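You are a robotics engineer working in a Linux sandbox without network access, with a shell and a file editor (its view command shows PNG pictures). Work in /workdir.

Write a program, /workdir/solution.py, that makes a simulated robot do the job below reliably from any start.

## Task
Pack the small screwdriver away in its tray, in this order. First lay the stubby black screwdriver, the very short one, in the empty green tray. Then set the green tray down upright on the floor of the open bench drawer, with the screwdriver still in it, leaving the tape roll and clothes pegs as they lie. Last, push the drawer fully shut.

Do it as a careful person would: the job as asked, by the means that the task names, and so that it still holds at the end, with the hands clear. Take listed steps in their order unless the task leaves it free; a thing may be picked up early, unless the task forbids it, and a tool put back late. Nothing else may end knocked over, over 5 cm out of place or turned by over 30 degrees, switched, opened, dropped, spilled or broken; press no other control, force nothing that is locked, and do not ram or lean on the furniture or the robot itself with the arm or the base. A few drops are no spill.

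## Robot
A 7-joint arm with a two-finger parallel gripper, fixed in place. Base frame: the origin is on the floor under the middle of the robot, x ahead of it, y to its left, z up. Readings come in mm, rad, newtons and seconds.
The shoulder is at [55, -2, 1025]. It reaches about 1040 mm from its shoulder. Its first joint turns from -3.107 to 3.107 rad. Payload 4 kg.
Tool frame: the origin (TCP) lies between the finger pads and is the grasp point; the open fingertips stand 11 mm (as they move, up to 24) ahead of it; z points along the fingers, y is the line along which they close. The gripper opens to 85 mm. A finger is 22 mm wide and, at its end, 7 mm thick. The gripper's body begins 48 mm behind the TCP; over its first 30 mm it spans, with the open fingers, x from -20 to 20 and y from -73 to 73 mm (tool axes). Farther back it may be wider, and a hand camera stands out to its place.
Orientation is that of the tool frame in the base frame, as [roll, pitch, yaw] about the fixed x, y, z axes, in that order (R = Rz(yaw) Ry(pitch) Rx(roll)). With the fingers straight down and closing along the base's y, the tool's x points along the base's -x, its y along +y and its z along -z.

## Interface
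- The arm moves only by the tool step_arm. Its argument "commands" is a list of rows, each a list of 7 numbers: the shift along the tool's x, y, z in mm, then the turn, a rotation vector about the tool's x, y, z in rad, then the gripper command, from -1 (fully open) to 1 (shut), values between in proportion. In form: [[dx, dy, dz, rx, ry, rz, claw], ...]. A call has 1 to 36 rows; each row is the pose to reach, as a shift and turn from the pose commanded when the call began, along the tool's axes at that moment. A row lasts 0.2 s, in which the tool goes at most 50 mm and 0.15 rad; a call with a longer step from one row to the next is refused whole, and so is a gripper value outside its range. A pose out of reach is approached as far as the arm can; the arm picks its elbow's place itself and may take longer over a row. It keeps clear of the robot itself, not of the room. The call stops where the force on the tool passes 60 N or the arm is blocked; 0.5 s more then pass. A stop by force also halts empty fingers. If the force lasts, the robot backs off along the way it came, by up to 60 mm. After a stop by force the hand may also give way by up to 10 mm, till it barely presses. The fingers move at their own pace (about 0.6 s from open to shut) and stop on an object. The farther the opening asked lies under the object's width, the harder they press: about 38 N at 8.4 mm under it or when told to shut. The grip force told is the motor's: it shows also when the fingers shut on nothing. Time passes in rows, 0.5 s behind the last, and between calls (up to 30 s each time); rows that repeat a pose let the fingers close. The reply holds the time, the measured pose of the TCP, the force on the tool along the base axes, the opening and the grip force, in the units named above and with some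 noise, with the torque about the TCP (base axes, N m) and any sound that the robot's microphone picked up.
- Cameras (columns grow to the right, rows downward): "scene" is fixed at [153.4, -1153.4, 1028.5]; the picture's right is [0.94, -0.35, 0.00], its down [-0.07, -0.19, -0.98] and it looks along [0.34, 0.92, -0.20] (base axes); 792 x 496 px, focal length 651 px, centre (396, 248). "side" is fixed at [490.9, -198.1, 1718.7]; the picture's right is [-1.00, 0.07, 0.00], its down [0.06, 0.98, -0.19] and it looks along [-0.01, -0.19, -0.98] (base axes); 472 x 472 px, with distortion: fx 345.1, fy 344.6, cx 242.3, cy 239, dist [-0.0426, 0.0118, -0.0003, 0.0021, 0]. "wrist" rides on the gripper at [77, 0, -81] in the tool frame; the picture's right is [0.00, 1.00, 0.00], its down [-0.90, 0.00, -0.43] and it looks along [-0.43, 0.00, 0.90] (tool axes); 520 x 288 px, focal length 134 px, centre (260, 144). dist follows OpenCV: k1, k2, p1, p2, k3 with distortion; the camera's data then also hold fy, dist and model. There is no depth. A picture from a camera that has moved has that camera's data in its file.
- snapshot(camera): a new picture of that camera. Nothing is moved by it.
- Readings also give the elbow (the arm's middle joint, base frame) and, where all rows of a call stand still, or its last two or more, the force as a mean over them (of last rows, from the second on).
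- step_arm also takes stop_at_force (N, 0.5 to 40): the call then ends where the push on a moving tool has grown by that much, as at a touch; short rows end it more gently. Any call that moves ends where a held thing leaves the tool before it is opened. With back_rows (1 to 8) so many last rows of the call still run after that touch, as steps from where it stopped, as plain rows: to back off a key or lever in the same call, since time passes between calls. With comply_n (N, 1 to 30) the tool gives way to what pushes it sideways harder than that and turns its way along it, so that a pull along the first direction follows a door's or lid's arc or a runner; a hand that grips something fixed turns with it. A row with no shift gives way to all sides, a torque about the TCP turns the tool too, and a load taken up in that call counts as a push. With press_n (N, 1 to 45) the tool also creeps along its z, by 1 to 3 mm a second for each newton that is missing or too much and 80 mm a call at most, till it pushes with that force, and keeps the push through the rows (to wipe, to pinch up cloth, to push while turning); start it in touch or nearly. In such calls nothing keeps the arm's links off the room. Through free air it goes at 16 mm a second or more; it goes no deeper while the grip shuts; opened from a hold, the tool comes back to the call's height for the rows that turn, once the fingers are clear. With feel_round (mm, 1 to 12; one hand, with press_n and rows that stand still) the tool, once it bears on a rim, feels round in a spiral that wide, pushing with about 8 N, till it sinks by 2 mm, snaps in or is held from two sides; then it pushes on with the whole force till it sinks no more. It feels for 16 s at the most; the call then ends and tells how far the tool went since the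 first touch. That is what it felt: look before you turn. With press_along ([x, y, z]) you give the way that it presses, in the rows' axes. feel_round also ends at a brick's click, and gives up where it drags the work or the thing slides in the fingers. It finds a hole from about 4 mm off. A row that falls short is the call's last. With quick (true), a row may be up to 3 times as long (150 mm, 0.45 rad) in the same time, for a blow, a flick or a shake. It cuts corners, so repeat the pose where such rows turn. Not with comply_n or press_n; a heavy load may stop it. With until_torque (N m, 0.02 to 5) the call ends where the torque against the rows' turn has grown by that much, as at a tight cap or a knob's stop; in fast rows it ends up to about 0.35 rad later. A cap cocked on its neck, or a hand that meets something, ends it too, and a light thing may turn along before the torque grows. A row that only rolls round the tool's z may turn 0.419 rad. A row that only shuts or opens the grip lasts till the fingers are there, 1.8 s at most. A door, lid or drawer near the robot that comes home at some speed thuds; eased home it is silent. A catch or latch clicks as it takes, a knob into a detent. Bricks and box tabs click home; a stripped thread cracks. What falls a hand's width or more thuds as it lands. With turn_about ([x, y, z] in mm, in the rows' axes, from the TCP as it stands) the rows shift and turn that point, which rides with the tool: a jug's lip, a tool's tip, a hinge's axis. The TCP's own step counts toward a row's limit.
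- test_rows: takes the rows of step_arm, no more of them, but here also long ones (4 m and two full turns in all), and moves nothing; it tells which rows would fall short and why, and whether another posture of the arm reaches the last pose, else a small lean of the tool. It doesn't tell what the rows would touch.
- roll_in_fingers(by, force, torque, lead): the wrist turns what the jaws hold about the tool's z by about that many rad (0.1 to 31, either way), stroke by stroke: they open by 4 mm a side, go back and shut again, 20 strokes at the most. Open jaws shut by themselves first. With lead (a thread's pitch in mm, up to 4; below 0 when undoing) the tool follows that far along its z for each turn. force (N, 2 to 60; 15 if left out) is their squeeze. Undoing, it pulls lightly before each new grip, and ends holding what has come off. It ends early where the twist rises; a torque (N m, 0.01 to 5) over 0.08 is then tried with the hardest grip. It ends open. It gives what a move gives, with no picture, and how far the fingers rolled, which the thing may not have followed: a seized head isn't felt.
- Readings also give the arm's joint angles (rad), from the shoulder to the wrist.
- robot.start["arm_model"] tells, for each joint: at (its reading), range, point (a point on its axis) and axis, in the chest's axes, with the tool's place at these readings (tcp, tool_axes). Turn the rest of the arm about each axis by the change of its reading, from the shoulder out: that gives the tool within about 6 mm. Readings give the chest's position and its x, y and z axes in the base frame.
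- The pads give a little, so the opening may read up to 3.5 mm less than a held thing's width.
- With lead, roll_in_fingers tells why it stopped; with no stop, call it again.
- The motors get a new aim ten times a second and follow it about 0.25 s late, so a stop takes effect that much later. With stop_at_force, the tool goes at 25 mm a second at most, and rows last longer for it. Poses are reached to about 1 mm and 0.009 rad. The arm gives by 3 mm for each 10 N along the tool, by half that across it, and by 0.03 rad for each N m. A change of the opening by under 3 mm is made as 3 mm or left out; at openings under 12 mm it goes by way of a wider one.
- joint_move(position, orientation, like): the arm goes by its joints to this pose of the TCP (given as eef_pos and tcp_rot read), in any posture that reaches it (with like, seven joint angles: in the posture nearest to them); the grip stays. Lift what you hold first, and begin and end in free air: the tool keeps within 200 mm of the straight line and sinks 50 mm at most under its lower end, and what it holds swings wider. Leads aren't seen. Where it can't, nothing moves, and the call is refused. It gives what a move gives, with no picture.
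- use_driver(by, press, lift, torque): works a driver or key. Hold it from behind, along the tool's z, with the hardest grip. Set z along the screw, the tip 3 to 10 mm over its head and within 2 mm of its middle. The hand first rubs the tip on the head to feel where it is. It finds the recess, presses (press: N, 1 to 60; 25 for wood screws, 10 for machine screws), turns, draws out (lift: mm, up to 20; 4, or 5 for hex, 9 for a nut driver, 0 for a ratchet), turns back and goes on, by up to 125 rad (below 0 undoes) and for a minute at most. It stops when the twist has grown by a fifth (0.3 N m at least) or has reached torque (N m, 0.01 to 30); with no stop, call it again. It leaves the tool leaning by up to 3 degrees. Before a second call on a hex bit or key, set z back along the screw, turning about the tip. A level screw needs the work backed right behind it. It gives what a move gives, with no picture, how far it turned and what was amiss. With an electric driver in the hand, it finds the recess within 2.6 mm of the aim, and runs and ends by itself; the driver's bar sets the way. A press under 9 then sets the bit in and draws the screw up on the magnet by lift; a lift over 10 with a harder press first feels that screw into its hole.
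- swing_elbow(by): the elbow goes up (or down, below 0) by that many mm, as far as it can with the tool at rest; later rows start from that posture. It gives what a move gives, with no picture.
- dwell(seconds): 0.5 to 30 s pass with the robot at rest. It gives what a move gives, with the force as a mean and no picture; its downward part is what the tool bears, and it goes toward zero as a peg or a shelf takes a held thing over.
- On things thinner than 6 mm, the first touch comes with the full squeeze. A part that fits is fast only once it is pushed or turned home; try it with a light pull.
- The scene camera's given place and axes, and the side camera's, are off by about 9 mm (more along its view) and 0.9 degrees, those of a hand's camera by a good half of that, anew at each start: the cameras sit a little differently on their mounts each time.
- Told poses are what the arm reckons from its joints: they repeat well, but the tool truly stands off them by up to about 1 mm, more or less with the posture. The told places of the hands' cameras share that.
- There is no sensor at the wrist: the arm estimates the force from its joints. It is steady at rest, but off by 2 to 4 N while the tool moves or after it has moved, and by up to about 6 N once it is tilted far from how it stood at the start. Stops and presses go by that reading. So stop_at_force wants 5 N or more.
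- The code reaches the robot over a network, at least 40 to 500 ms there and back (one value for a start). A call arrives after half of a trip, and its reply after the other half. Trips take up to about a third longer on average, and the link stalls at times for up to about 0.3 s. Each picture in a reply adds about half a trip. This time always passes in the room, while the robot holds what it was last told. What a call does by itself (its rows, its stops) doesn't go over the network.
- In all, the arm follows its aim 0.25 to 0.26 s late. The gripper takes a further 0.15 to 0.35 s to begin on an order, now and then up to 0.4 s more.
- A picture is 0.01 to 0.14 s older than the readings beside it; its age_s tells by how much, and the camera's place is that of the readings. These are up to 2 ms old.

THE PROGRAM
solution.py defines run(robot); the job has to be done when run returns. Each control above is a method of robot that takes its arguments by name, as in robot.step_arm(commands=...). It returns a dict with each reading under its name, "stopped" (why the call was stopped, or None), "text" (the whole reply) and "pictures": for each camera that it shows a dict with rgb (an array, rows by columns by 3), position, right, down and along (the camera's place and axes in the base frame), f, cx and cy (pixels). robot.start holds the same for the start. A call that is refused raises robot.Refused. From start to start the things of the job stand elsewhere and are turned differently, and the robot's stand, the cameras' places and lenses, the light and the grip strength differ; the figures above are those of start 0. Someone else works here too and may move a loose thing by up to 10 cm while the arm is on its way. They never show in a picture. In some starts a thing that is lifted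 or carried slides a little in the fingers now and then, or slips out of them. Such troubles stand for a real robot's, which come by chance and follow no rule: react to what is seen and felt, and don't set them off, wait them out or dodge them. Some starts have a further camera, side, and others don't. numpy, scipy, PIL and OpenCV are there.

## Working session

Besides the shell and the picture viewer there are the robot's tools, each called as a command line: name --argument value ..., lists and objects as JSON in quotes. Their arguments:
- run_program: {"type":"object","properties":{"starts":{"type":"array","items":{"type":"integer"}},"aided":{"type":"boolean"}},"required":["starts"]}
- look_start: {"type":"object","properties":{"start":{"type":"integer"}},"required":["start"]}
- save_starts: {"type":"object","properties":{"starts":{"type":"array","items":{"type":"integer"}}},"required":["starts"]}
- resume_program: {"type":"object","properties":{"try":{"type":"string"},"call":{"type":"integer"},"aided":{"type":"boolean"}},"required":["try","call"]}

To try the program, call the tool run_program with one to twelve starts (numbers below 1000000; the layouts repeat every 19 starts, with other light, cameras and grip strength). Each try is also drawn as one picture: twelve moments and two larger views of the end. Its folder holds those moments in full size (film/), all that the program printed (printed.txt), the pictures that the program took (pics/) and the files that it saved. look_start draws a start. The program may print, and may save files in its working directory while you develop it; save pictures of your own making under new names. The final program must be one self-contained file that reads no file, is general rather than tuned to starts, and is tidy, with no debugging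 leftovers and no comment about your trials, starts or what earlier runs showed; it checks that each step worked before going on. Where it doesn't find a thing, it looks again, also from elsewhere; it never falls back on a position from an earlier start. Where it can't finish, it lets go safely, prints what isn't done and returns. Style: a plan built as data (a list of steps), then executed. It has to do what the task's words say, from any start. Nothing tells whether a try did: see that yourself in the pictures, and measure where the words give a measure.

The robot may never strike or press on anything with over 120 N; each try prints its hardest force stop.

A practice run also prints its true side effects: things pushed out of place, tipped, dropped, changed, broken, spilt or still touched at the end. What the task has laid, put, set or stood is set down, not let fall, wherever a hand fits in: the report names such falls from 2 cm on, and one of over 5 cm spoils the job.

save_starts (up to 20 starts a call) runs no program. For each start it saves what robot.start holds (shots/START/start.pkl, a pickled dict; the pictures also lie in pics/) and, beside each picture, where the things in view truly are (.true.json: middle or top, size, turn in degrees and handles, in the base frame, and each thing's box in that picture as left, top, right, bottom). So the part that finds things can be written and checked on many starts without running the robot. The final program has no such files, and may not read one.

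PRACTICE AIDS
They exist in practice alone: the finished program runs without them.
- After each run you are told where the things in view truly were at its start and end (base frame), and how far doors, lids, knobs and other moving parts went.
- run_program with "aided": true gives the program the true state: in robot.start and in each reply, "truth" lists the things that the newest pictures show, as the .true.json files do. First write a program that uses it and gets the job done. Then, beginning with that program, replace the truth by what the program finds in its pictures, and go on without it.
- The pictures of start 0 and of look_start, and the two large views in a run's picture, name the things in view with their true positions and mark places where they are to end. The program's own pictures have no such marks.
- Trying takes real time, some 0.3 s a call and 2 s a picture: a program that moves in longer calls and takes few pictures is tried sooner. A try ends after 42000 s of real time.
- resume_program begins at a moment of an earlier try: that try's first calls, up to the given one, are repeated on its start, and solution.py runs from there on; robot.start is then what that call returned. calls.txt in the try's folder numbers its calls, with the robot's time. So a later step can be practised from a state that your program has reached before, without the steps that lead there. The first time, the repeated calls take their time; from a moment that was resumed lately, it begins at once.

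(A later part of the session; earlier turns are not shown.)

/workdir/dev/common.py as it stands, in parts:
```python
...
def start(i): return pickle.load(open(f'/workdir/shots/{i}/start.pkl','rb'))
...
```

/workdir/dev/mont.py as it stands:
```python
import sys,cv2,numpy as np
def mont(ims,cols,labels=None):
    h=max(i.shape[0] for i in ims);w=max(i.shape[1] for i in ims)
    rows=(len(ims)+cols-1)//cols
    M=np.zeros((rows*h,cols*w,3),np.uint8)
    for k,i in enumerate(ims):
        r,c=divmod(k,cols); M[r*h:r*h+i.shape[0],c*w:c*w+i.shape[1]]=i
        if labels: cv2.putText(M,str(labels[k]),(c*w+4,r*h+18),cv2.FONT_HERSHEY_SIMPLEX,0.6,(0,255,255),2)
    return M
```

View /workdir/dev/a.png

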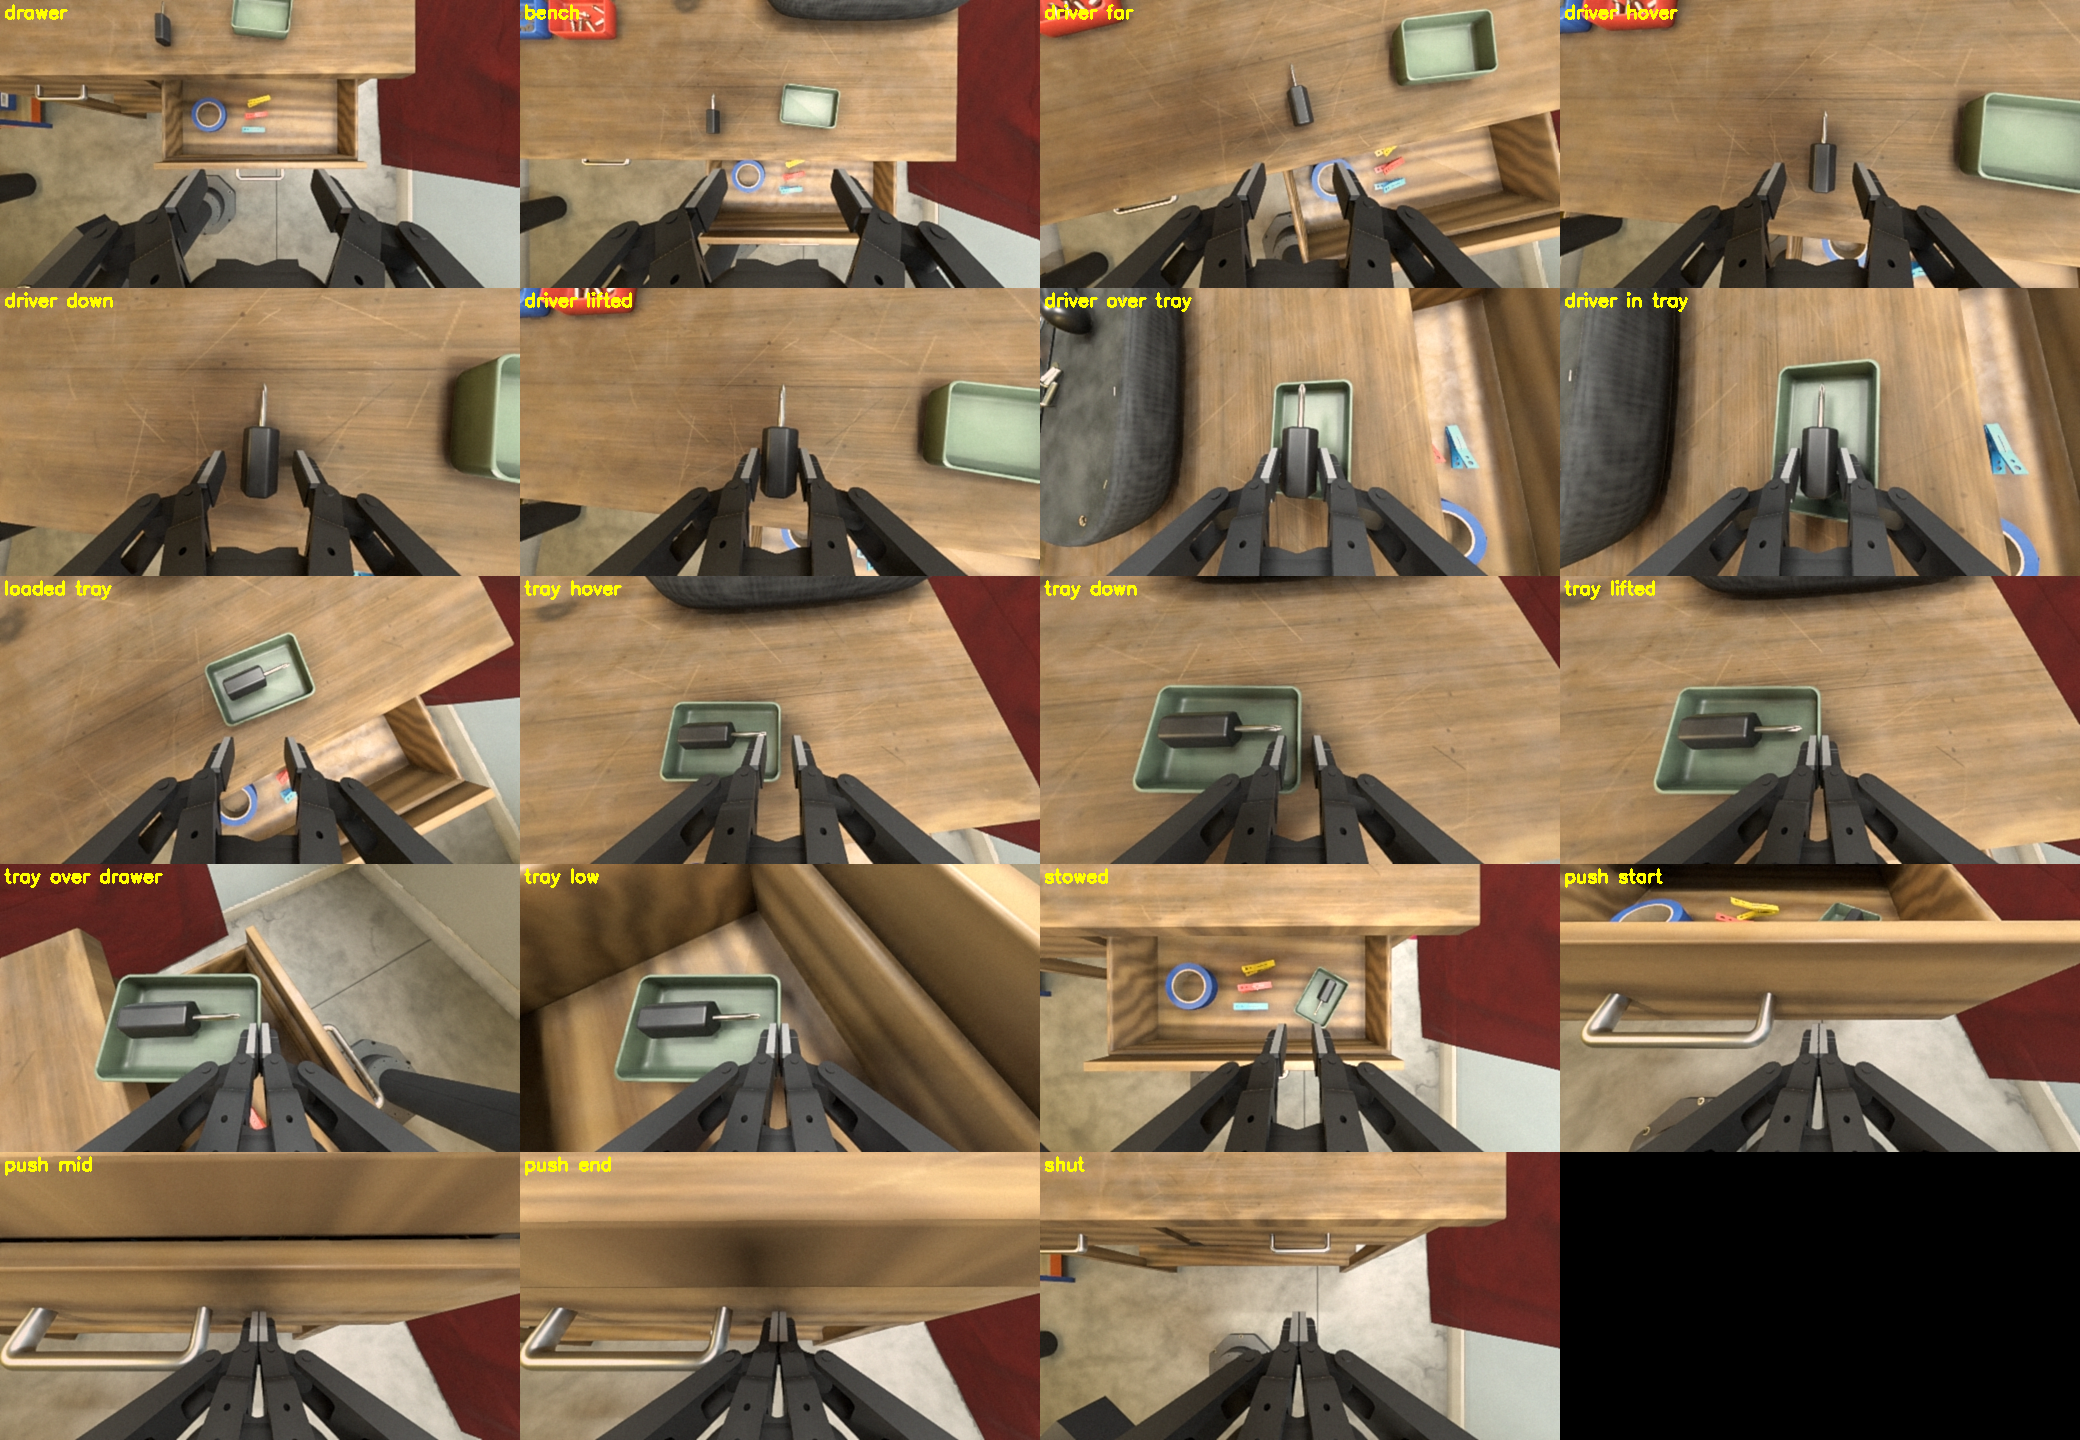

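```bash
cd /workdir && ls && ls src dev runs && cat src/10_base.py
```

```text
dev
pics
runs
shots
solution.py
src
start0
dev:
a.png
aided_job.py
alog.py
b.png
common.py
mont.py
plantest.py
plantest2.py
scene0.png
scene1.png
scene2.png
side0.png
side1.png
tri.py
wire.py
wrist.png

runs:
003_start0
004_start0
004_start6
005_start1
005_start10
005_start11
005_start12
005_start18
005_start2
005_start3
005_start4
005_start5
005_start7
005_start8
005_start9

src:
10_base.py
30_arm.py
40_plan.py
"""Lays the stubby screwdriver in the green tray, sets the tray in the drawer, shuts the drawer.

Lengths are in mm and angles in rad; a pose is a 4 x 4 matrix in the base frame.
"""
from collections import namedtuple
from itertools import product

import cv2
import numpy as np
from scipy.spatial.transform import Rotation

# The bench and its drawer. Drawer frame: origin on the ground under the middle of the
# drawer's face, x into the bench, y to the left.
BENCH_Z = 750.0
BENCH_OVERHANG = 14.0
DRAWER_FLOOR_Z = 600.0
FACE_HALF, FACE_THICK, FACE_TOP_Z = 279.0, 18.0, 711.0
WALL_INNER, WALL_OUTER, WALL_FRONT, WALL_TOP_Z = 264.0, 276.0, 30.0, 685.0
PULL_OUT, PULL_HALF, PULL_Z = 40.0, 66.0, 655.0

# Tray frame: origin in the middle of its underside, x along its length.
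TRAY_HALF = np.array([65.0, 45.0])
TRAY_HEIGHT, TRAY_WALL, TRAY_CORNER = 25.0, 3.0, 9.0

# Screwdriver frame: origin in the middle of its six-sided handle, x towards the tip.
HANDLE_HALF, HANDLE_RADIUS, HANDLE_FLAT = 27.5, 17.0, 14.5
TIP_X = 67.5

# The hand.
FULL_OPENING = 85.0
FINGER_HALF, FINGER_THICK = 11.0, 7.0


class Setback(Exception):
    """An attempt did not work out; the step may be tried anew."""


# ---------------------------------------------------------------- geometry

def frame(x=0.0, y=0.0, z=0.0, yaw=0.0, pitch=0.0, roll=0.0):
    """A shift followed by turns about z, the new y and the new x; arrays give a stack of poses."""
    x, y, z, yaw, pitch, roll = np.broadcast_arrays(x, y, z, yaw, pitch, roll)
    angles = np.stack([yaw, pitch, roll], -1).reshape(-1, 3)
    pose = np.zeros(x.shape + (4, 4))
    pose[..., :3, :3] = Rotation.from_euler("ZYX", angles).as_matrix().reshape(x.shape + (3, 3))
    pose[..., :, 3] = np.stack([x, y, z, np.ones(x.shape)], -1)
    return pose


def hand_frame(x=0.0, y=0.0, z=0.0, heading=0.0, pitch=0.0, roll=0.0):
    """Fingers down with the camera towards heading; pitch swings the fingertips that way."""
    return frame(x, y, z, heading, -np.asarray(pitch), np.pi + np.asarray(roll))


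def apply(pose, points):
    """The points (n x 3) carried by a pose or by each of a stack of poses."""
    return np.asarray(points, float) @ np.swapaxes(pose[..., :3, :3], -1, -2) + pose[..., None, :3, 3]


def raised(pose, height):
    return frame(z=height) @ pose


def heading_of(pose):
    return np.arctan2(pose[..., 1, 0], pose[..., 0, 0])


def wrap(angle):
    return (angle + np.pi) % (2 * np.pi) - np.pi


def grid(*axes):
    """Every combination of the axes' values, as one array per axis."""
    return [axis.ravel() for axis in np.meshgrid(*axes, indexing="ij")]


def mismatch(first, second, points):
    """How far the points lie apart, at most, under two poses."""
    return np.linalg.norm(apply(first, points) - apply(second, points), axis=-1).max()


Block = namedtuple("Block", "pose half top")
Block.__doc__ = "An upright obstacle: its pose, its half sizes in plan and the height of its top."


def clearance(poses, balls, blocks):
    """For each pose, the least gap between the balls (x, y, z, radius) it carries and the blocks."""
    centres = apply(poses, balls[:, :3])
    gap = np.full(centres.shape[:-2], 1000.0)
    for block in blocks:
        local = (centres - block.pose[:3, 3]) @ block.pose[:3, :3]
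        excess = np.concatenate([np.abs(local[..., :2]) - block.half, centres[..., 2:] - block.top], -1)
        distance = np.linalg.norm(np.maximum(excess, 0), axis=-1) + np.minimum(excess.max(-1), 0)
        gap = np.minimum(gap, (distance - balls[:, 3]).min(-1))
    return gap


def shortfall(gap, wanted):
    """A cost that is 0 for a gap as wide as wanted and 1 for no gap at all."""
    return (np.maximum(wanted - gap, 0) / wanted) ** 2


# ---------------------------------------------------------------- shapes

def tip_reach(opening):
    """How far the fingertips stand ahead of the TCP: they swing on links as the jaws move."""
    return np.sqrt(57.15 ** 2 - (opening / 2 - 5) ** 2) - 32.9


def fingertip_corners(opening):
    return np.array([(x, side * (opening / 2 + out), tip_reach(opening))
                     for x, side, out in product((-FINGER_HALF, FINGER_HALF), (-1, 1), (0, FINGER_THICK))])


def finger_balls(opening):
    tip, pad = tip_reach(opening), opening / 2
    return np.array([(x, side * (pad + radius), tip - back, radius)
                     for x, side, (back, radius) in product((-7.5, 0, 7.5), (-1, 1), ((3.5, 3.5), (12, 4.5), (21, 5), (30, 6)))])


def body_balls(opening):
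    """The hand behind its fingers: linkage, housing, wrist, camera and brackets."""
    tip, pad = tip_reach(opening), opening / 2
    balls = [(0, 0, -z, 42 + z / 50) for z in range(110, 320, 40)]
    balls += [(87, 0, -97, 22), (55, 0, -115, 14), (-46, 0, -90, 17), (-46, 0, -110, 17)]
    for side in (-1, 1):
        balls += [(x, side * (pad + 17), tip - 48, 13) for x in (-7, 7)]
        balls += [(0, side * (pad / 2 + 32), tip - 66, 17), (0, side * (48 + pad / 6), -64, 18),
                  (0, side * 22, -72, 24), (66, side * 28, -148, 27)]
    return np.array(balls, float)


def hand_balls(opening):
    return np.vstack([finger_balls(opening), body_balls(opening)])


def tray_rim(height, inset=0.0):
    """The tray's outline at a height, corners rounded."""
    arc = np.linspace(0, np.pi / 2, 4)
    points = []
    for quarter, signs in enumerate(((1, 1), (-1, 1), (-1, -1), (1, -1))):
        turn = arc + quarter * np.pi / 2
        points.append((TRAY_HALF - TRAY_CORNER) * signs + (TRAY_CORNER - inset) * np.c_[np.cos(turn), np.sin(turn)])
    return np.c_[np.vstack(points), np.full(16, height)]


TRAY_HULL = np.vstack([tray_rim(0), tray_rim(TRAY_HEIGHT)])
TRAY_BALLS = np.array([(x, y, 0, 0) for x, y in product(np.linspace(-65, 65, 7), np.linspace(-45, 45, 5))
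                       if abs(x) == 65 or abs(y) == 45])
HANDLE_HULL = np.array([(x, HANDLE_RADIUS * np.cos(turn), HANDLE_RADIUS * np.sin(turn))
                        for x, turn in product((-HANDLE_HALF, HANDLE_HALF), np.arange(6) * np.pi / 3)])
DRIVER_BALLS = np.array([(x, y, -3, 6) for x, y in product((-22, 0, 22), (-11, 11))] + [(45, 0, 0, 3), (TIP_X - 3, 0, 0, 3)])


def tray_walls(tray):
    top = tray[2, 3] + TRAY_HEIGHT
    x, y = TRAY_HALF - TRAY_WALL / 2
    return ([Block(tray @ frame(y=side * y), (TRAY_HALF[0], TRAY_WALL / 2), top) for side in (-1, 1)]
            + [Block(tray @ frame(x=side * x), (TRAY_WALL / 2, TRAY_HALF[1]), top) for side in (-1, 1)])


def driver_blocks(driver):
    level = frame(*driver[:3, 3], yaw=heading_of(driver))
    return [Block(level, (HANDLE_HALF, HANDLE_RADIUS), driver[2, 3] + HANDLE_FLAT),
            Block(level @ frame(x=(HANDLE_HALF + TIP_X) / 2), ((TIP_X - HANDLE_HALF) / 2, 3), driver[2, 3] + 3)]


class Drawer(namedtuple("Drawer", "pose edge")):
    """The drawer's frame, and the x at which the bench top begins in it."""

    def bench(self):
        return Block(self.pose @ frame(x=self.edge + 400), (400, 1000), BENCH_Z)

    def walls(self):
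        middle = (WALL_INNER + WALL_OUTER) / 2
        return [Block(self.pose @ frame(x=FACE_THICK / 2), (FACE_THICK / 2, FACE_HALF), FACE_TOP_Z),
                Block(self.pose @ frame(x=WALL_FRONT / 2), (WALL_FRONT / 2, WALL_OUTER), WALL_TOP_Z),
                *[Block(self.pose @ frame(200, side * middle), (200, WALL_OUTER - middle), WALL_TOP_Z) for side in (-1, 1)]]
```

```bash
cd /workdir && cat src/30_arm.py src/40_plan.py
```

```text
# ---------------------------------------------------------------- the arm

class Arm:
    """Moves the hand along smooth paths and knows what it can reach."""

    ROW_TIME, ROWS_PER_CALL = 0.2, 36
    EASY_REACH, FULL_REACH, NEAREST = 650.0, 724.0, 290.0
    WRIST_TURN = 2.6

    def __init__(self, robot):
        self.robot = robot
        self.state = robot.start
        self.opening = FULL_OPENING
        model = robot.start["arm_model"]
        joints = np.array(model["point"])
        self.shoulder = np.array(robot.start["chest position"]) + [*joints[0, :2], joints[1, 2]]
        self.hand_length = np.linalg.norm(joints[5] - model["tcp"])

    @property
    def pose(self):
        roll, pitch, yaw = self.state["tcp_rot"]
        return frame(*self.state["eef_pos"], yaw, pitch, roll)

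    @property
    def width(self):
        return self.state["width"]

    def wrist(self, poses):
        """The wrist's centre, counted from the shoulder."""
        return poses[..., :3, 3] - self.hand_length * poses[..., :3, 2] - self.shoulder

    def bearing(self, points):
        return np.arctan2(points[..., 1] - self.shoulder[1], points[..., 0] - self.shoulder[0])

    def strain(self, poses):
        """A cost that grows towards the ends of the arm's range and is infinite beyond them."""
        wrist = self.wrist(poses)
        stretch = np.linalg.norm(wrist, axis=-1)
        twist = np.abs(wrap(heading_of(poses) - np.arctan2(wrist[..., 1], wrist[..., 0])))
        cost = (np.maximum(stretch - self.EASY_REACH, 0) / (self.FULL_REACH - self.EASY_REACH)) ** 3
        cost = 2 * cost + shortfall(self.WRIST_TURN - twist, 0.8)
        return np.where((stretch < self.FULL_REACH) & (stretch > self.NEAREST) & (twist < self.WRIST_TURN), cost, np.inf)

    def between(self, start, goal, shares):
        """Poses on the straight way from start to goal, the hand turning round the side its joints allow."""
        ends = []
        for pose in (start, goal):
            yaw, pitch, roll = Rotation.from_matrix(pose[:3, :3]).as_euler("ZYX")
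            wrist = self.wrist(pose)
            bearing = np.arctan2(wrist[1], wrist[0])
            ends.append([*pose[:3, 3], bearing + wrap(yaw - bearing), pitch, np.pi + wrap(roll - np.pi)])
        first, last = np.array(ends)
        if np.linalg.norm(last[:3] - first[:3]) < 200 and abs(wrap(last[3] - first[3])) < 0.2:
            last[3] = first[3] + wrap(last[3] - first[3])
        return frame(*(first + np.outer(shares, last - first)).T)

    def rows(self, poses):
        local = np.linalg.inv(self.pose) @ poses
        turns = Rotation.from_matrix(local[:, :3, :3]).as_rotvec()
        claw = np.full(len(poses), 1 - 2 * self.opening / FULL_OPENING)
        return np.c_[local[:, :3, 3], turns, claw].tolist()

    def send(self, poses, **options):
        self.state = self.robot.step_arm(commands=self.rows(poses), **options)
        return self.state["stopped"]

    def path(self, goal, speed, spin, eased):
        start = self.pose
        sample = self.between(start, goal, np.linspace(0, 1, 13))
        turn = Rotation.from_matrix(np.swapaxes(sample[:-1, :3, :3], 1, 2) @ sample[1:, :3, :3]).magnitude().max() * 12
        seconds = max(np.linalg.norm(goal[:3, 3] - start[:3, 3]) / speed, turn / spin)
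        count = max(int(np.ceil(seconds * (1.5 if eased else 1) / self.ROW_TIME)), 1)
        shares = np.arange(1, count + 1) / count
        return self.between(start, goal, shares ** 2 * (3 - 2 * shares) if eased else shares)

    def run(self, path, **options):
        """Follows the path, call by call; returns why it stopped early, or None."""
        begin = 0
        while begin < len(path):
            piece = path[begin:begin + self.ROWS_PER_CALL]
            turns = Rotation.from_matrix(self.pose[:3, :3].T @ piece[:, :3, :3]).magnitude()
            if turns.max() > 2.0:
                piece = piece[:np.argmax(turns > 2.0)]
            stopped = self.send(piece, **options)
            if stopped:
                return stopped
            begin += len(piece)
        return None

    def move(self, goal, speed=200.0, spin=0.6):
        """A move through free air."""
        stopped = self.run(self.path(goal, speed, spin, eased=True))
        if stopped:
            raise Setback(f"a move ended early ({stopped})")

    def feel(self, goal, speed=25.0, force=8.0):
        """A slow move that ends at a touch; returns why it ended early, or None."""
        return self.run(self.path(goal, speed, 0.3, eased=False), stop_at_force=force)

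    def grip(self, opening):
        self.opening = float(opening)
        self.send(np.stack([self.pose] * 3))


# ---------------------------------------------------------------- choosing grips and places

DRIVER_OPENING, DRIVER_RELEASE = 58.0, 44.0
RIM_OPENING = 22.0
TIP_GAP = 3.0
PUSH_RUN_UP = 25.0
STAND = Block(np.eye(4), (190, 190), 900)


def driver_grips():
    """Ways to take the handle from above, in the screwdriver's frame, with their costs."""
    side, skew, pitch, roll = grid((0, np.pi), np.radians((0, -10, 10)), np.radians(np.arange(-20, 51, 5)),
                                   np.radians((0, -6, 6, -12, 12, -17, 17)))
    axes = hand_frame(heading=side + skew, pitch=pitch, roll=roll)
    corners = np.vstack([fingertip_corners(DRIVER_OPENING), fingertip_corners(2 * HANDLE_FLAT)])
    lowest = apply(axes, corners)[..., 2].min(-1)
    depth = (HANDLE_FLAT - TIP_GAP + lowest) / -axes[:, 2, 2]
    cost = (np.abs(pitch - 0.15) / 0.7) ** 2 + (pitch < 0) * 0.2 + (roll / 0.17) ** 2 + (skew / 0.15) ** 2 + (side > 0) * 0.3
    return axes @ frame(z=depth), cost


def driver_berths(tray):
    """Ways for the screwdriver to lie in the tray, with their costs."""
    side, skew, roll = grid((0, np.pi), np.radians((0, -8, 8, -16, 16, -24, 24, -32, 32)), np.radians((0, -8, 8, -16, 16, -24, 24)))
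    middle = (TIP_X - HANDLE_HALF) / 2
    berths = tray @ frame(z=TRAY_WALL + HANDLE_FLAT, yaw=side + skew, roll=roll) @ frame(x=-middle + 2 * np.abs(skew) / 0.14)
    cost = (skew / 0.35) ** 2 + (roll / 0.35) ** 2
    return berths, cost + 4 * shortfall(clearance(berths, DRIVER_BALLS, tray_walls(tray)), 12)


def plan_lay(arm, grip, tray, clutter):
    """The best pose of the hand for laying down a screwdriver held with this grip, and its cost."""
    berths, cost = driver_berths(tray)
    poses = berths @ grip
    lowest = apply(poses, fingertip_corners(DRIVER_RELEASE))[..., 2].min(-1)
    lift = np.maximum(tray[2, 3] + TRAY_WALL + 1.0 - lowest, 0)
    poses = raised(poses, lift)
    cost = cost + (lift / 3) ** 2 + arm.strain(poses) + arm.strain(raised(poses, 40))
    usable = np.flatnonzero(np.isfinite(cost))
    if not len(usable):
        return None, np.inf
    poses, cost, balls = poses[usable], cost[usable], hand_balls(DRIVER_RELEASE)
    gap = clearance(poses, balls, tray_walls(tray))
    cost = np.where(gap > 1.5, cost, np.inf) + 4 * shortfall(gap, 9) + shortfall(clearance(poses, balls, clutter), 20)
    return poses[cost.argmin()], cost.min()


def best_pair(poses, cost, follow_up, tries=40):
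    """The first-stage pose whose own cost plus that of its best follow-up is least."""
    best, least = None, np.inf
    for index in np.argsort(cost)[:tries]:
        if cost[index] >= least:
            break
        total = cost[index] + follow_up(poses[index])
        if total < least:
            best, least = poses[index], total
    return best, least


def plan_driver_pick(arm, driver, tray, obstacles, clutter):
    """The pose of the hand for picking the screwdriver so that it can be laid in the tray."""
    grips, cost = driver_grips()
    poses = driver @ grips
    balls = hand_balls(DRIVER_OPENING)
    support = Block(driver, (500, 500), driver[2, 3] - HANDLE_FLAT)
    gap = clearance(poses, balls, obstacles)
    room = clearance(poses, body_balls(DRIVER_OPENING), [support])
    cost = cost + arm.strain(poses) + arm.strain(raised(poses, 45)) + 3 * shortfall(gap, 10) + shortfall(room, 20)
    cost = np.where((gap > 0) & (room > 4), cost + shortfall(clearance(poses, balls, clutter), 20), np.inf)
    inverse = np.linalg.inv(driver)
    return best_pair(poses, cost, lambda pose: plan_lay(arm, inverse @ pose, tray, clutter)[1], tries=200)


def rim_grips():
    """Ways to pinch a wall of the tray, in the tray's frame, with their costs."""
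    wall, along, side, pitch = grid(np.arange(4), (0, -0.2, 0.2, -0.4, 0.4, -0.6, 0.6), (0, np.pi), np.radians(np.arange(-20, 51, 5)))
    short = wall % 2
    walls = frame(yaw=wall * np.pi / 2) @ frame(x=along * (TRAY_HALF[short] - 8), y=TRAY_HALF[1 - short] - TRAY_WALL / 2)
    axes = hand_frame(heading=side, pitch=pitch) @ frame(z=10 - tip_reach(0))
    lowest = apply(axes, fingertip_corners(10))[..., 2].min(-1)
    cost = (np.abs(pitch - 0.15) / 0.7) ** 2 + (pitch < 0) * 0.2 + (along / 0.6) ** 2 + 0.5 * short
    return walls @ raised(axes, TRAY_WALL + TIP_GAP - lowest), cost


def tray_spots(drawer, contents):
    """Free places for the tray on the drawer's floor, with their costs."""
    x, y, yaw = grid(np.arange(WALL_FRONT + 55, drawer.edge - 54, 10), np.arange(-210, 211, 14), np.radians(np.arange(0, 360, 15)))
    spots = drawer.pose @ frame(x, y, DRAWER_FLOOR_Z, yaw)
    gap = clearance(spots, TRAY_BALLS, [drawer.bench(), *drawer.walls(), *contents])
    for block in contents:
        inside = np.abs(apply(np.linalg.inv(spots), block.pose[None, :3, 3])[:, 0, :2]) < TRAY_HALF
        gap[inside.all(-1)] = 0
    cost = 5 * shortfall(gap, 40) + 0.2 * np.sin(2 * yaw) ** 2
    return spots[gap > 8], cost[gap > 8]


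def plan_stow(arm, grip, drawer, contents, spots):
    """The best pose of the hand for setting down a tray held with this grip, and its cost."""
    poses = spots[0] @ grip
    cost = spots[1] + arm.strain(poses) + arm.strain(raised(poses, BENCH_Z - DRAWER_FLOOR_Z + 30))
    usable = np.flatnonzero(np.isfinite(cost))
    if not len(usable):
        return None, np.inf
    poses, cost = poses[usable], cost[usable]
    gap = clearance(poses, hand_balls(RIM_OPENING), [drawer.bench(), *drawer.walls(), *contents])
    cost = np.where(gap > 6, cost, np.inf) + 5 * shortfall(gap, 30)
    return poses[cost.argmin()], cost.min()


def plan_tray_pick(arm, tray, load, obstacles, clutter, follow_up):
    """The pose of the hand for pinching the tray's wall, clear of what lies in it."""
    grips, cost = rim_grips()
    poses = tray @ grips
    balls = hand_balls(RIM_OPENING)
    support = Block(tray, (500, 500), tray[2, 3])
    gap = clearance(poses, balls, [*load, *obstacles])
    room = clearance(poses, body_balls(RIM_OPENING), [support, *tray_walls(tray)])
    cost = cost + arm.strain(poses) + arm.strain(raised(poses, 40)) + 4 * shortfall(gap, 7) + shortfall(room, 15)
    cost = np.where((gap > -2) & (room > 3), cost + shortfall(clearance(poses, balls, clutter), 20), np.inf)
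    inverse = np.linalg.inv(tray)
    return best_pair(poses, cost, lambda pose: follow_up(inverse @ pose))


def plan_push(arm, drawer):
    """The pose in which the shut fingertips meet the drawer's face beside its handle."""
    y, heading, pitch = grid((-190, -150, -110, 110, 150, 190), np.radians((0, -15, 15, -30, 30)), np.radians((30, 35, 40, 45, 50)))
    axes = hand_frame(heading=heading, pitch=pitch)
    corners = apply(axes, fingertip_corners(0))
    lead = corners[np.arange(len(y)), corners[..., 0].argmax(-1)]
    local = frame(-lead[:, 0], y - lead[:, 1], PULL_Z - lead[:, 2]) @ axes
    travel = drawer.edge + BENCH_OVERHANG
    before, above, home = (drawer.pose @ frame(x, 0, z) @ local for x, z in ((-PUSH_RUN_UP, 0), (-PUSH_RUN_UP, 150), (travel, 0)))
    gap = np.minimum(clearance(home, body_balls(0), [drawer.bench()]), clearance(before, hand_balls(0), [STAND]))
    fold = np.linalg.norm(arm.wrist(above), axis=-1)
    cost = (arm.strain(before) + arm.strain(above) + arm.strain(home) + 3 * shortfall(gap, 15) + 3 * shortfall(fold - arm.NEAREST, 120)
            + (y / 250) ** 2 + (heading / 0.6) ** 2 + ((pitch - 0.7) / 0.3) ** 2)
    cost = np.where(gap > 3, cost, np.inf)
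    return (drawer.pose @ local[cost.argmin()], cost.min())
```

```bash
cd /workdir && cat dev/aided_job.py dev/common.py dev/plantest.py
```

```text
import pickle
np.set_printoptions(precision=1, suppress=True, linewidth=170)
LOG = []

def view_pose(arm, target, height, heading=None, ahead=0.25):
    heading = arm.bearing(target) if heading is None else heading
    for back in np.arange(ahead * height, 500, 15):
        pose = frame(*target, heading) @ hand_frame(-back - 35, 0, height - 106, pitch=np.radians(25.4))
        if np.linalg.norm(arm.wrist(pose)) < 690:
            break
    return pose

def run(robot):
    try:
        job(robot)
    except Setback as e:
        print('SETBACK', e)
    finally:
        pickle.dump(LOG, open('log.pkl', 'wb'))
        print('.' * 1500)

def job(robot):
    arm = Arm(robot)
    T = {t['name']: t for t in robot.start['truth']}
    send0 = arm.send
    def send(poses, **o):
        r = send0(poses, **o)
        s = arm.state
        extra = [k + ': ' + str(v) for k, v in s.items() if k not in ('stopped','text','clock','eef_pos','tcp_rot','wrist_force','moment','width','grasp_force','joint angles','elbow','chest position','chest axes','truth','pictures') and 'allow' not in k]
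        print(f"   t{s['clock']} n{len(poses)} err", (arm.pose[:3, 3] - poses[-1][:3, 3]), 'F', s['wrist_force'], 'w', s['width'], s['grasp_force'], 'q', np.array(s['joint angles']), r or '', extra or '')
        return r
    arm.send = send
    def look(tag, cam='wrist'):
        r = robot.snapshot(camera=cam)
        for t in r['truth']: T[t['name']] = t
        LOG.append(dict(tag=tag, cam=cam, pic=r['pictures'][cam], truth=r['truth'], pose=arm.pose, width=arm.width))
        print(tag, [(t['name'], t['centre'], t.get('yaw'), t.get('tilt'), t.get('now')) for t in r['truth'] if t['name'] in ('stubby screwdriver', 'green parts tray', 'right bench drawer')])
    def tray_():
        t = T['green parts tray']; return frame(*t['centre'][:2], 750 if t['centre'][2] > 700 else 600, np.radians(t['yaw']))
    def drv_():
        t = T['stubby screwdriver']; d = np.array(t['centre']) - t['handles'][0]
        return frame(*t['handles'][0][:2], t['handles'][0][2] - 0.5, np.arctan2(d[1], d[0]))
    yaw = np.radians(T['the right bench drawer']['yaw'] + 90)
    dr = Drawer(frame(*T['right bench drawer']['handles'][0][:2], 0, yaw) @ frame(x=40), 236.)
    contents = [Block(dr.pose @ frame(166, 171), (56, 56), 630), Block(dr.pose @ frame(166, 12), (70, 50), 630)]
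    clutter = [Block(dr.pose @ frame(800, -130), (250, 250), 835)]
    P = lambda *p: apply(dr.pose, [p])[0]
    arm.move(view_pose(arm, P(70, 0, 700), 380, yaw, 0)); look('drawer')
    arm.move(view_pose(arm, P(400, 60, 750), 340, yaw, 0.35)); look('bench')
    def one():
        arm.opening = DRIVER_OPENING
        arm.move(view_pose(arm, drv_()[:3, 3], 210)); look('driver far')
        for attempt in range(4):
            drv, tray = drv_(), tray_()
            pick, c = plan_driver_pick(arm, drv, tray, tray_walls(tray), clutter)
            arm.move(raised(pick, 45)); look('driver hover')
            if mismatch(drv, drv_(), HANDLE_HULL) > 4: continue
            arm.feel(pick); look('driver down')
            if mismatch(drv, drv_(), HANDLE_HULL) < 4: break
            arm.move(raised(pick, 45))
        arm.grip(0); look('driver gripped')
        grip = np.linalg.inv(drv) @ arm.pose
        arm.move(raised(pick, 42), 80); look('driver lifted')
        for attempt in range(3):
            tray = tray_()
            lay, c = plan_lay(arm, grip, tray, clutter)
            arm.move(raised(lay, 40), 150); look('driver over tray')
            if mismatch(tray, tray_(), TRAY_HULL) < 4: break
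        arm.feel(raised(lay, 6)); arm.feel(raised(lay, -1), 6); look('driver in tray')
        arm.grip(DRIVER_RELEASE)
        arm.move(raised(arm.pose, 45), 80)
        arm.move(view_pose(arm, tray[:3, 3], 210)); look('loaded tray')
    def two():
        spots = tray_spots(dr, contents)
        arm.opening = RIM_OPENING
        for attempt in range(4):
            drv, tray = drv_(), tray_()
            pick, c = plan_tray_pick(arm, tray, driver_blocks(drv), [], clutter, lambda g: plan_stow(arm, g, dr, contents, spots)[1])
            arm.move(raised(pick, 42)); look('tray hover')
            if mismatch(tray, tray_(), TRAY_HULL) > 4: continue
            arm.feel(pick); look('tray down')
            if mismatch(tray, tray_(), TRAY_HULL) < 4: break
            arm.move(raised(pick, 45))
        arm.grip(0); look('tray gripped')
        grip = np.linalg.inv(tray) @ arm.pose
        arm.move(raised(pick, 20), 50); look('tray lifted')
        stow, c = plan_stow(arm, grip, dr, contents, spots)
        arm.move(raised(stow, 170), 120, 0.4); look('tray over drawer'); look('tray over drawer', 'scene')
        arm.feel(raised(stow, 10), 25, 10); look('tray low')
        arm.feel(raised(stow, -3), 6, 6); look('tray set')
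        arm.grip(RIM_OPENING)
        arm.move(raised(stow, 190), 100)
        arm.move(view_pose(arm, P(150, -100, 600), 360, yaw, 0.1)); look('stowed')
    for f in (one, two):
        for k in range(3):
            try:
                f(); break
            except Setback as e:
                print('SETBACK', e); arm.grip(40); arm.move(raised(arm.pose, 60 if arm.pose[2, 3] > 750 else 200)); look('after slip'); look('after slip', 'scene')
                if T['green parts tray']['centre'][2] < 700 or T['stubby screwdriver']['centre'][2] < 700: return
    arm.opening = 0
    touch, c = plan_push(arm, dr); print('push', c, (np.linalg.inv(dr.pose) @ touch)[:3].ravel())
    push = lambda x: frame(*(x * dr.pose[:3, 0])) @ touch
    arm.move(raised(push(-25), 150)); arm.move(push(-25)); look('push start')
    print('touch', arm.feel(push(5), 20, 6))
    print('push', arm.run(arm.path(push(230), 80, 0.3, True))); look('push mid')
    print('home', arm.feel(push(262), 10, 15), (arm.pose - touch)[:3, 3] @ dr.pose[:3, :3]); look('push end')
    print(robot.dwell(seconds=0.5)['wrist_force'])
    arm.move(push(150)); arm.move(raised(push(150), 150))
    arm.move(view_pose(arm, P(160, 0, 700), 300, yaw, 0.2)); look('shut')
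import pickle,json,numpy as np,cv2,sys,os
sys.path.insert(0,'/workdir/dev'); sys.path.insert(0,'/workdir')
from mont import mont
np.set_printoptions(precision=1,suppress=True,linewidth=170)
def start(i): return pickle.load(open(f'/workdir/shots/{i}/start.pkl','rb'))
def truth(i):
    seen={}
    for c in ('scene','wrist','side'):
        p=f'/workdir/shots/{i}/pics/000_{c}.true.json'
        if os.path.exists(p):
            for o in json.load(open(p))['things']: seen.setdefault(o['name'],o)
    return seen
def bench(t):
    """origin: handle of the open drawer, on the floor; u into the bench, v to the left"""
    d=t['right bench drawer']; yaw=np.radians(t['the right bench drawer']['yaw']+90)
    R=np.array([[np.cos(yaw),-np.sin(yaw),0],[np.sin(yaw),np.cos(yaw),0],[0,0,1]])
    o=np.array(d['handles'][0],float); o[2]=0
    return o,R,yaw
def proj(c,P):
    d=np.asarray(P,float)-c['position']
    z=d@c['along']; x=d@c['right']/z; y=d@c['down']/z
    if 'dist' in c:
        k1,k2,p1,p2,k3=c['dist']; r=x*x+y*y; g=1+r*(k1+r*(k2+r*k3))
        x,y=x*g+2*p1*x*y+p2*(r+2*x*x), y*g+p1*(r+2*y*y)+2*p2*x*y
    return np.stack([c['cx']+c['f']*x,c['cy']+c.get('fy',c['f'])*y],-1)
def ray(c,px):
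    px=np.asarray(px,float)
    x=(px[...,0]-c['cx'])/c['f']; y=(px[...,1]-c['cy'])/c.get('fy',c['f'])
    return x[...,None]*c['right']+y[...,None]*c['down']+c['along']
def onz(c,px,z):
    r=ray(c,px); return c['position']+r*((z-c['position'][2])/r[...,2])[...,None]
from common import *
import time
exec(''.join(open(f'/workdir/src/{n}.py').read() for n in ('10_base','30_arm','40_plan')))
class R: pass
def world(i):
    r=R(); r.start=start(i); arm=Arm(r); t=truth(i); o,B,yaw=bench(t)
    dr=Drawer(frame(*o,yaw)@frame(x=40),236.)
    tr=t['green parts tray']; sd=t['stubby screwdriver']
    tray=frame(*tr['centre'][:2],750,np.radians(tr['yaw'])); drv=frame(*sd['handles'][0][:2],764.5,np.radians(sd['yaw']+90))
    contents=[Block(dr.pose@frame(166,171),(56,56),630),Block(dr.pose@frame(166,12),(70,50),630)]
    clutter=[Block(dr.pose@frame(800,-130),(250,250),835)]
    return arm,dr,tray,drv,contents,clutter
def desc(arm,p,ref):
    l=np.linalg.inv(ref)@p; y,pi,ro=Rotation.from_matrix(l[:3,:3]).as_euler('ZYX')
    return f"[{l[0,3]:.0f},{l[1,3]:.0f},{l[2,3]:.0f} h{np.degrees(y):.0f} p{-np.degrees(pi):.0f} r{np.degrees(wrap(ro-np.pi)):.0f} D{np.linalg.norm(arm.wrist(p)):.0f}]"
def solve(arm,dr,tray,drv,contents,clutter):
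    t0=time.time(); s=''
    p,c=plan_driver_pick(arm,drv,tray,tray_walls(tray),clutter)
    if p is None: s+='NO DRIVER PICK '; inn=tray@frame(-20,0,17.5)
    else:
        g=np.linalg.inv(drv)@p; q,c2=plan_lay(arm,g,tray,clutter); inn=q@np.linalg.inv(g)
        s+=f'pick {desc(arm,p,drv)} lay {desc(arm,q,tray)} c{c:.1f} '
    spots=tray_spots(dr,contents)
    p,c=plan_tray_pick(arm,tray,driver_blocks(inn),[],clutter,lambda g:plan_stow(arm,g,dr,contents,spots)[1])
    if p is None: s+='NO TRAY PICK'
    else:
        g=np.linalg.inv(tray)@p; q,c2=plan_stow(arm,g,dr,contents,spots)
        s+=f'pinch {desc(arm,p,tray)} stow {desc(arm,q,dr.pose)} c{c:.1f} gap {clearance(q,hand_balls(22),[dr.bench(),*dr.walls(),*contents]):.0f} {clearance(q@np.linalg.inv(g),TRAY_BALLS,[dr.bench(),*dr.walls(),*contents]):.0f}'
    return s+f' {time.time()-t0:.1f}s'
if __name__=='__main__':
    for i in range(19): print(i,solve(*world(i)))
```

```bash
cd /workdir && cat dev/mont.py dev/alog.py dev/wire.py && cat > dev/look1.py <<'E'
from common import *
ims=[]
for i in (0,1,2,3,4,5,6,7,8,9,10,11):
    ims.append(start(i)['pictures']['wrist']['rgb'])
W=np.vstack([np.hstack(ims[k:k+3]) for k in range(0,12,3)])
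cv2.imwrite('/workdir/dev/a.png',W[...,::-1])
E
cd dev && python look1.py
```

```text
import sys,cv2,numpy as np
def mont(ims,cols,labels=None):
    h=max(i.shape[0] for i in ims);w=max(i.shape[1] for i in ims)
    rows=(len(ims)+cols-1)//cols
    M=np.zeros((rows*h,cols*w,3),np.uint8)
    for k,i in enumerate(ims):
        r,c=divmod(k,cols); M[r*h:r*h+i.shape[0],c*w:c*w+i.shape[1]]=i
        if labels: cv2.putText(M,str(labels[k]),(c*w+4,r*h+18),cv2.FONT_HERSHEY_SIMPLEX,0.6,(0,255,255),2)
    return M
from common import *
import glob
from scipy.spatial.transform import Rotation
for d in sorted(glob.glob('/workdir/runs/005_start*')):
    L=pickle.load(open(d+'/log.pkl','rb')); s=d.split('_')[-1]+': '
    prev={}
    for e in L:
        T={t['name']:t for t in e['truth']}
        for n,tags in (('stubby screwdriver',('driver gripped','driver lifted','driver over tray','driver in tray')),('green parts tray',('tray gripped','tray lifted','tray over drawer','tray low','tray set'))):
            if n not in T: continue
            c=np.array(T[n]['centre'])
            if e['tag'] in tags:
                l=(c-e['pose'][:3,3])@e['pose'][:3,:3]
                if n+'h' in prev and np.linalg.norm(l-prev[n+'h'])>2.2: s+=f" [{e['tag']} slid {l-prev[n+'h']} tilt {T[n]['tilt']}]"
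                prev[n+'h']=l
            elif n in prev and n+'h' not in prev and np.linalg.norm(c-prev[n])>3 and not(n[0]=='s' and e['tag'].startswith('tray')): s+=f" [{e['tag']} {n[:5]} moved {c-prev[n]}]"
            prev[n]=c
    print(s)
from common import *
def box(u0,u1,v0,v1,z0,z1):
    E=[]
    for z in (z0,z1):
        E+=[((u0,v0,z),(u1,v0,z)),((u0,v1,z),(u1,v1,z)),((u0,v0,z),(u0,v1,z)),((u1,v0,z),(u1,v1,z))]
    for u in (u0,u1):
        for v in (v0,v1): E.append(((u,v,z0),(u,v,z1)))
    return E
def draw(c,E,o,R,s=3,col=(0,255,0),im=None):
    if im is None: im=cv2.resize(c['rgb'][...,::-1],None,fx=s,fy=s,interpolation=cv2.INTER_CUBIC)
    for a,b in E:
        P=o+np.linspace(a,b,40)@R.T
        P=P[(P-c['position'])@c['along']>20]
        for p in (proj(c,P))*s:
            if abs(p).max()<1e4: cv2.circle(im,(int(p[0]),int(p[1])),1,col,-1)
    return im
if __name__=='__main__':
    L=pickle.load(open('runs/003_start0/survey.pkl','rb'))
    o,R,yaw=bench(truth(0))
    W={t:r['pictures'][c] for t,c,r in L if c=='wrist'}
    E=box(40,58,-283,283,582,718)+box(286,900,-340,900,718,750)+box(70,400,-265,265,600,695)+[((0,-60,655),(0,60,655))]
    cv2.imwrite('dev/a.png',mont([draw(W[k],E,o,R,2) for k in 'agde'],2))
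```

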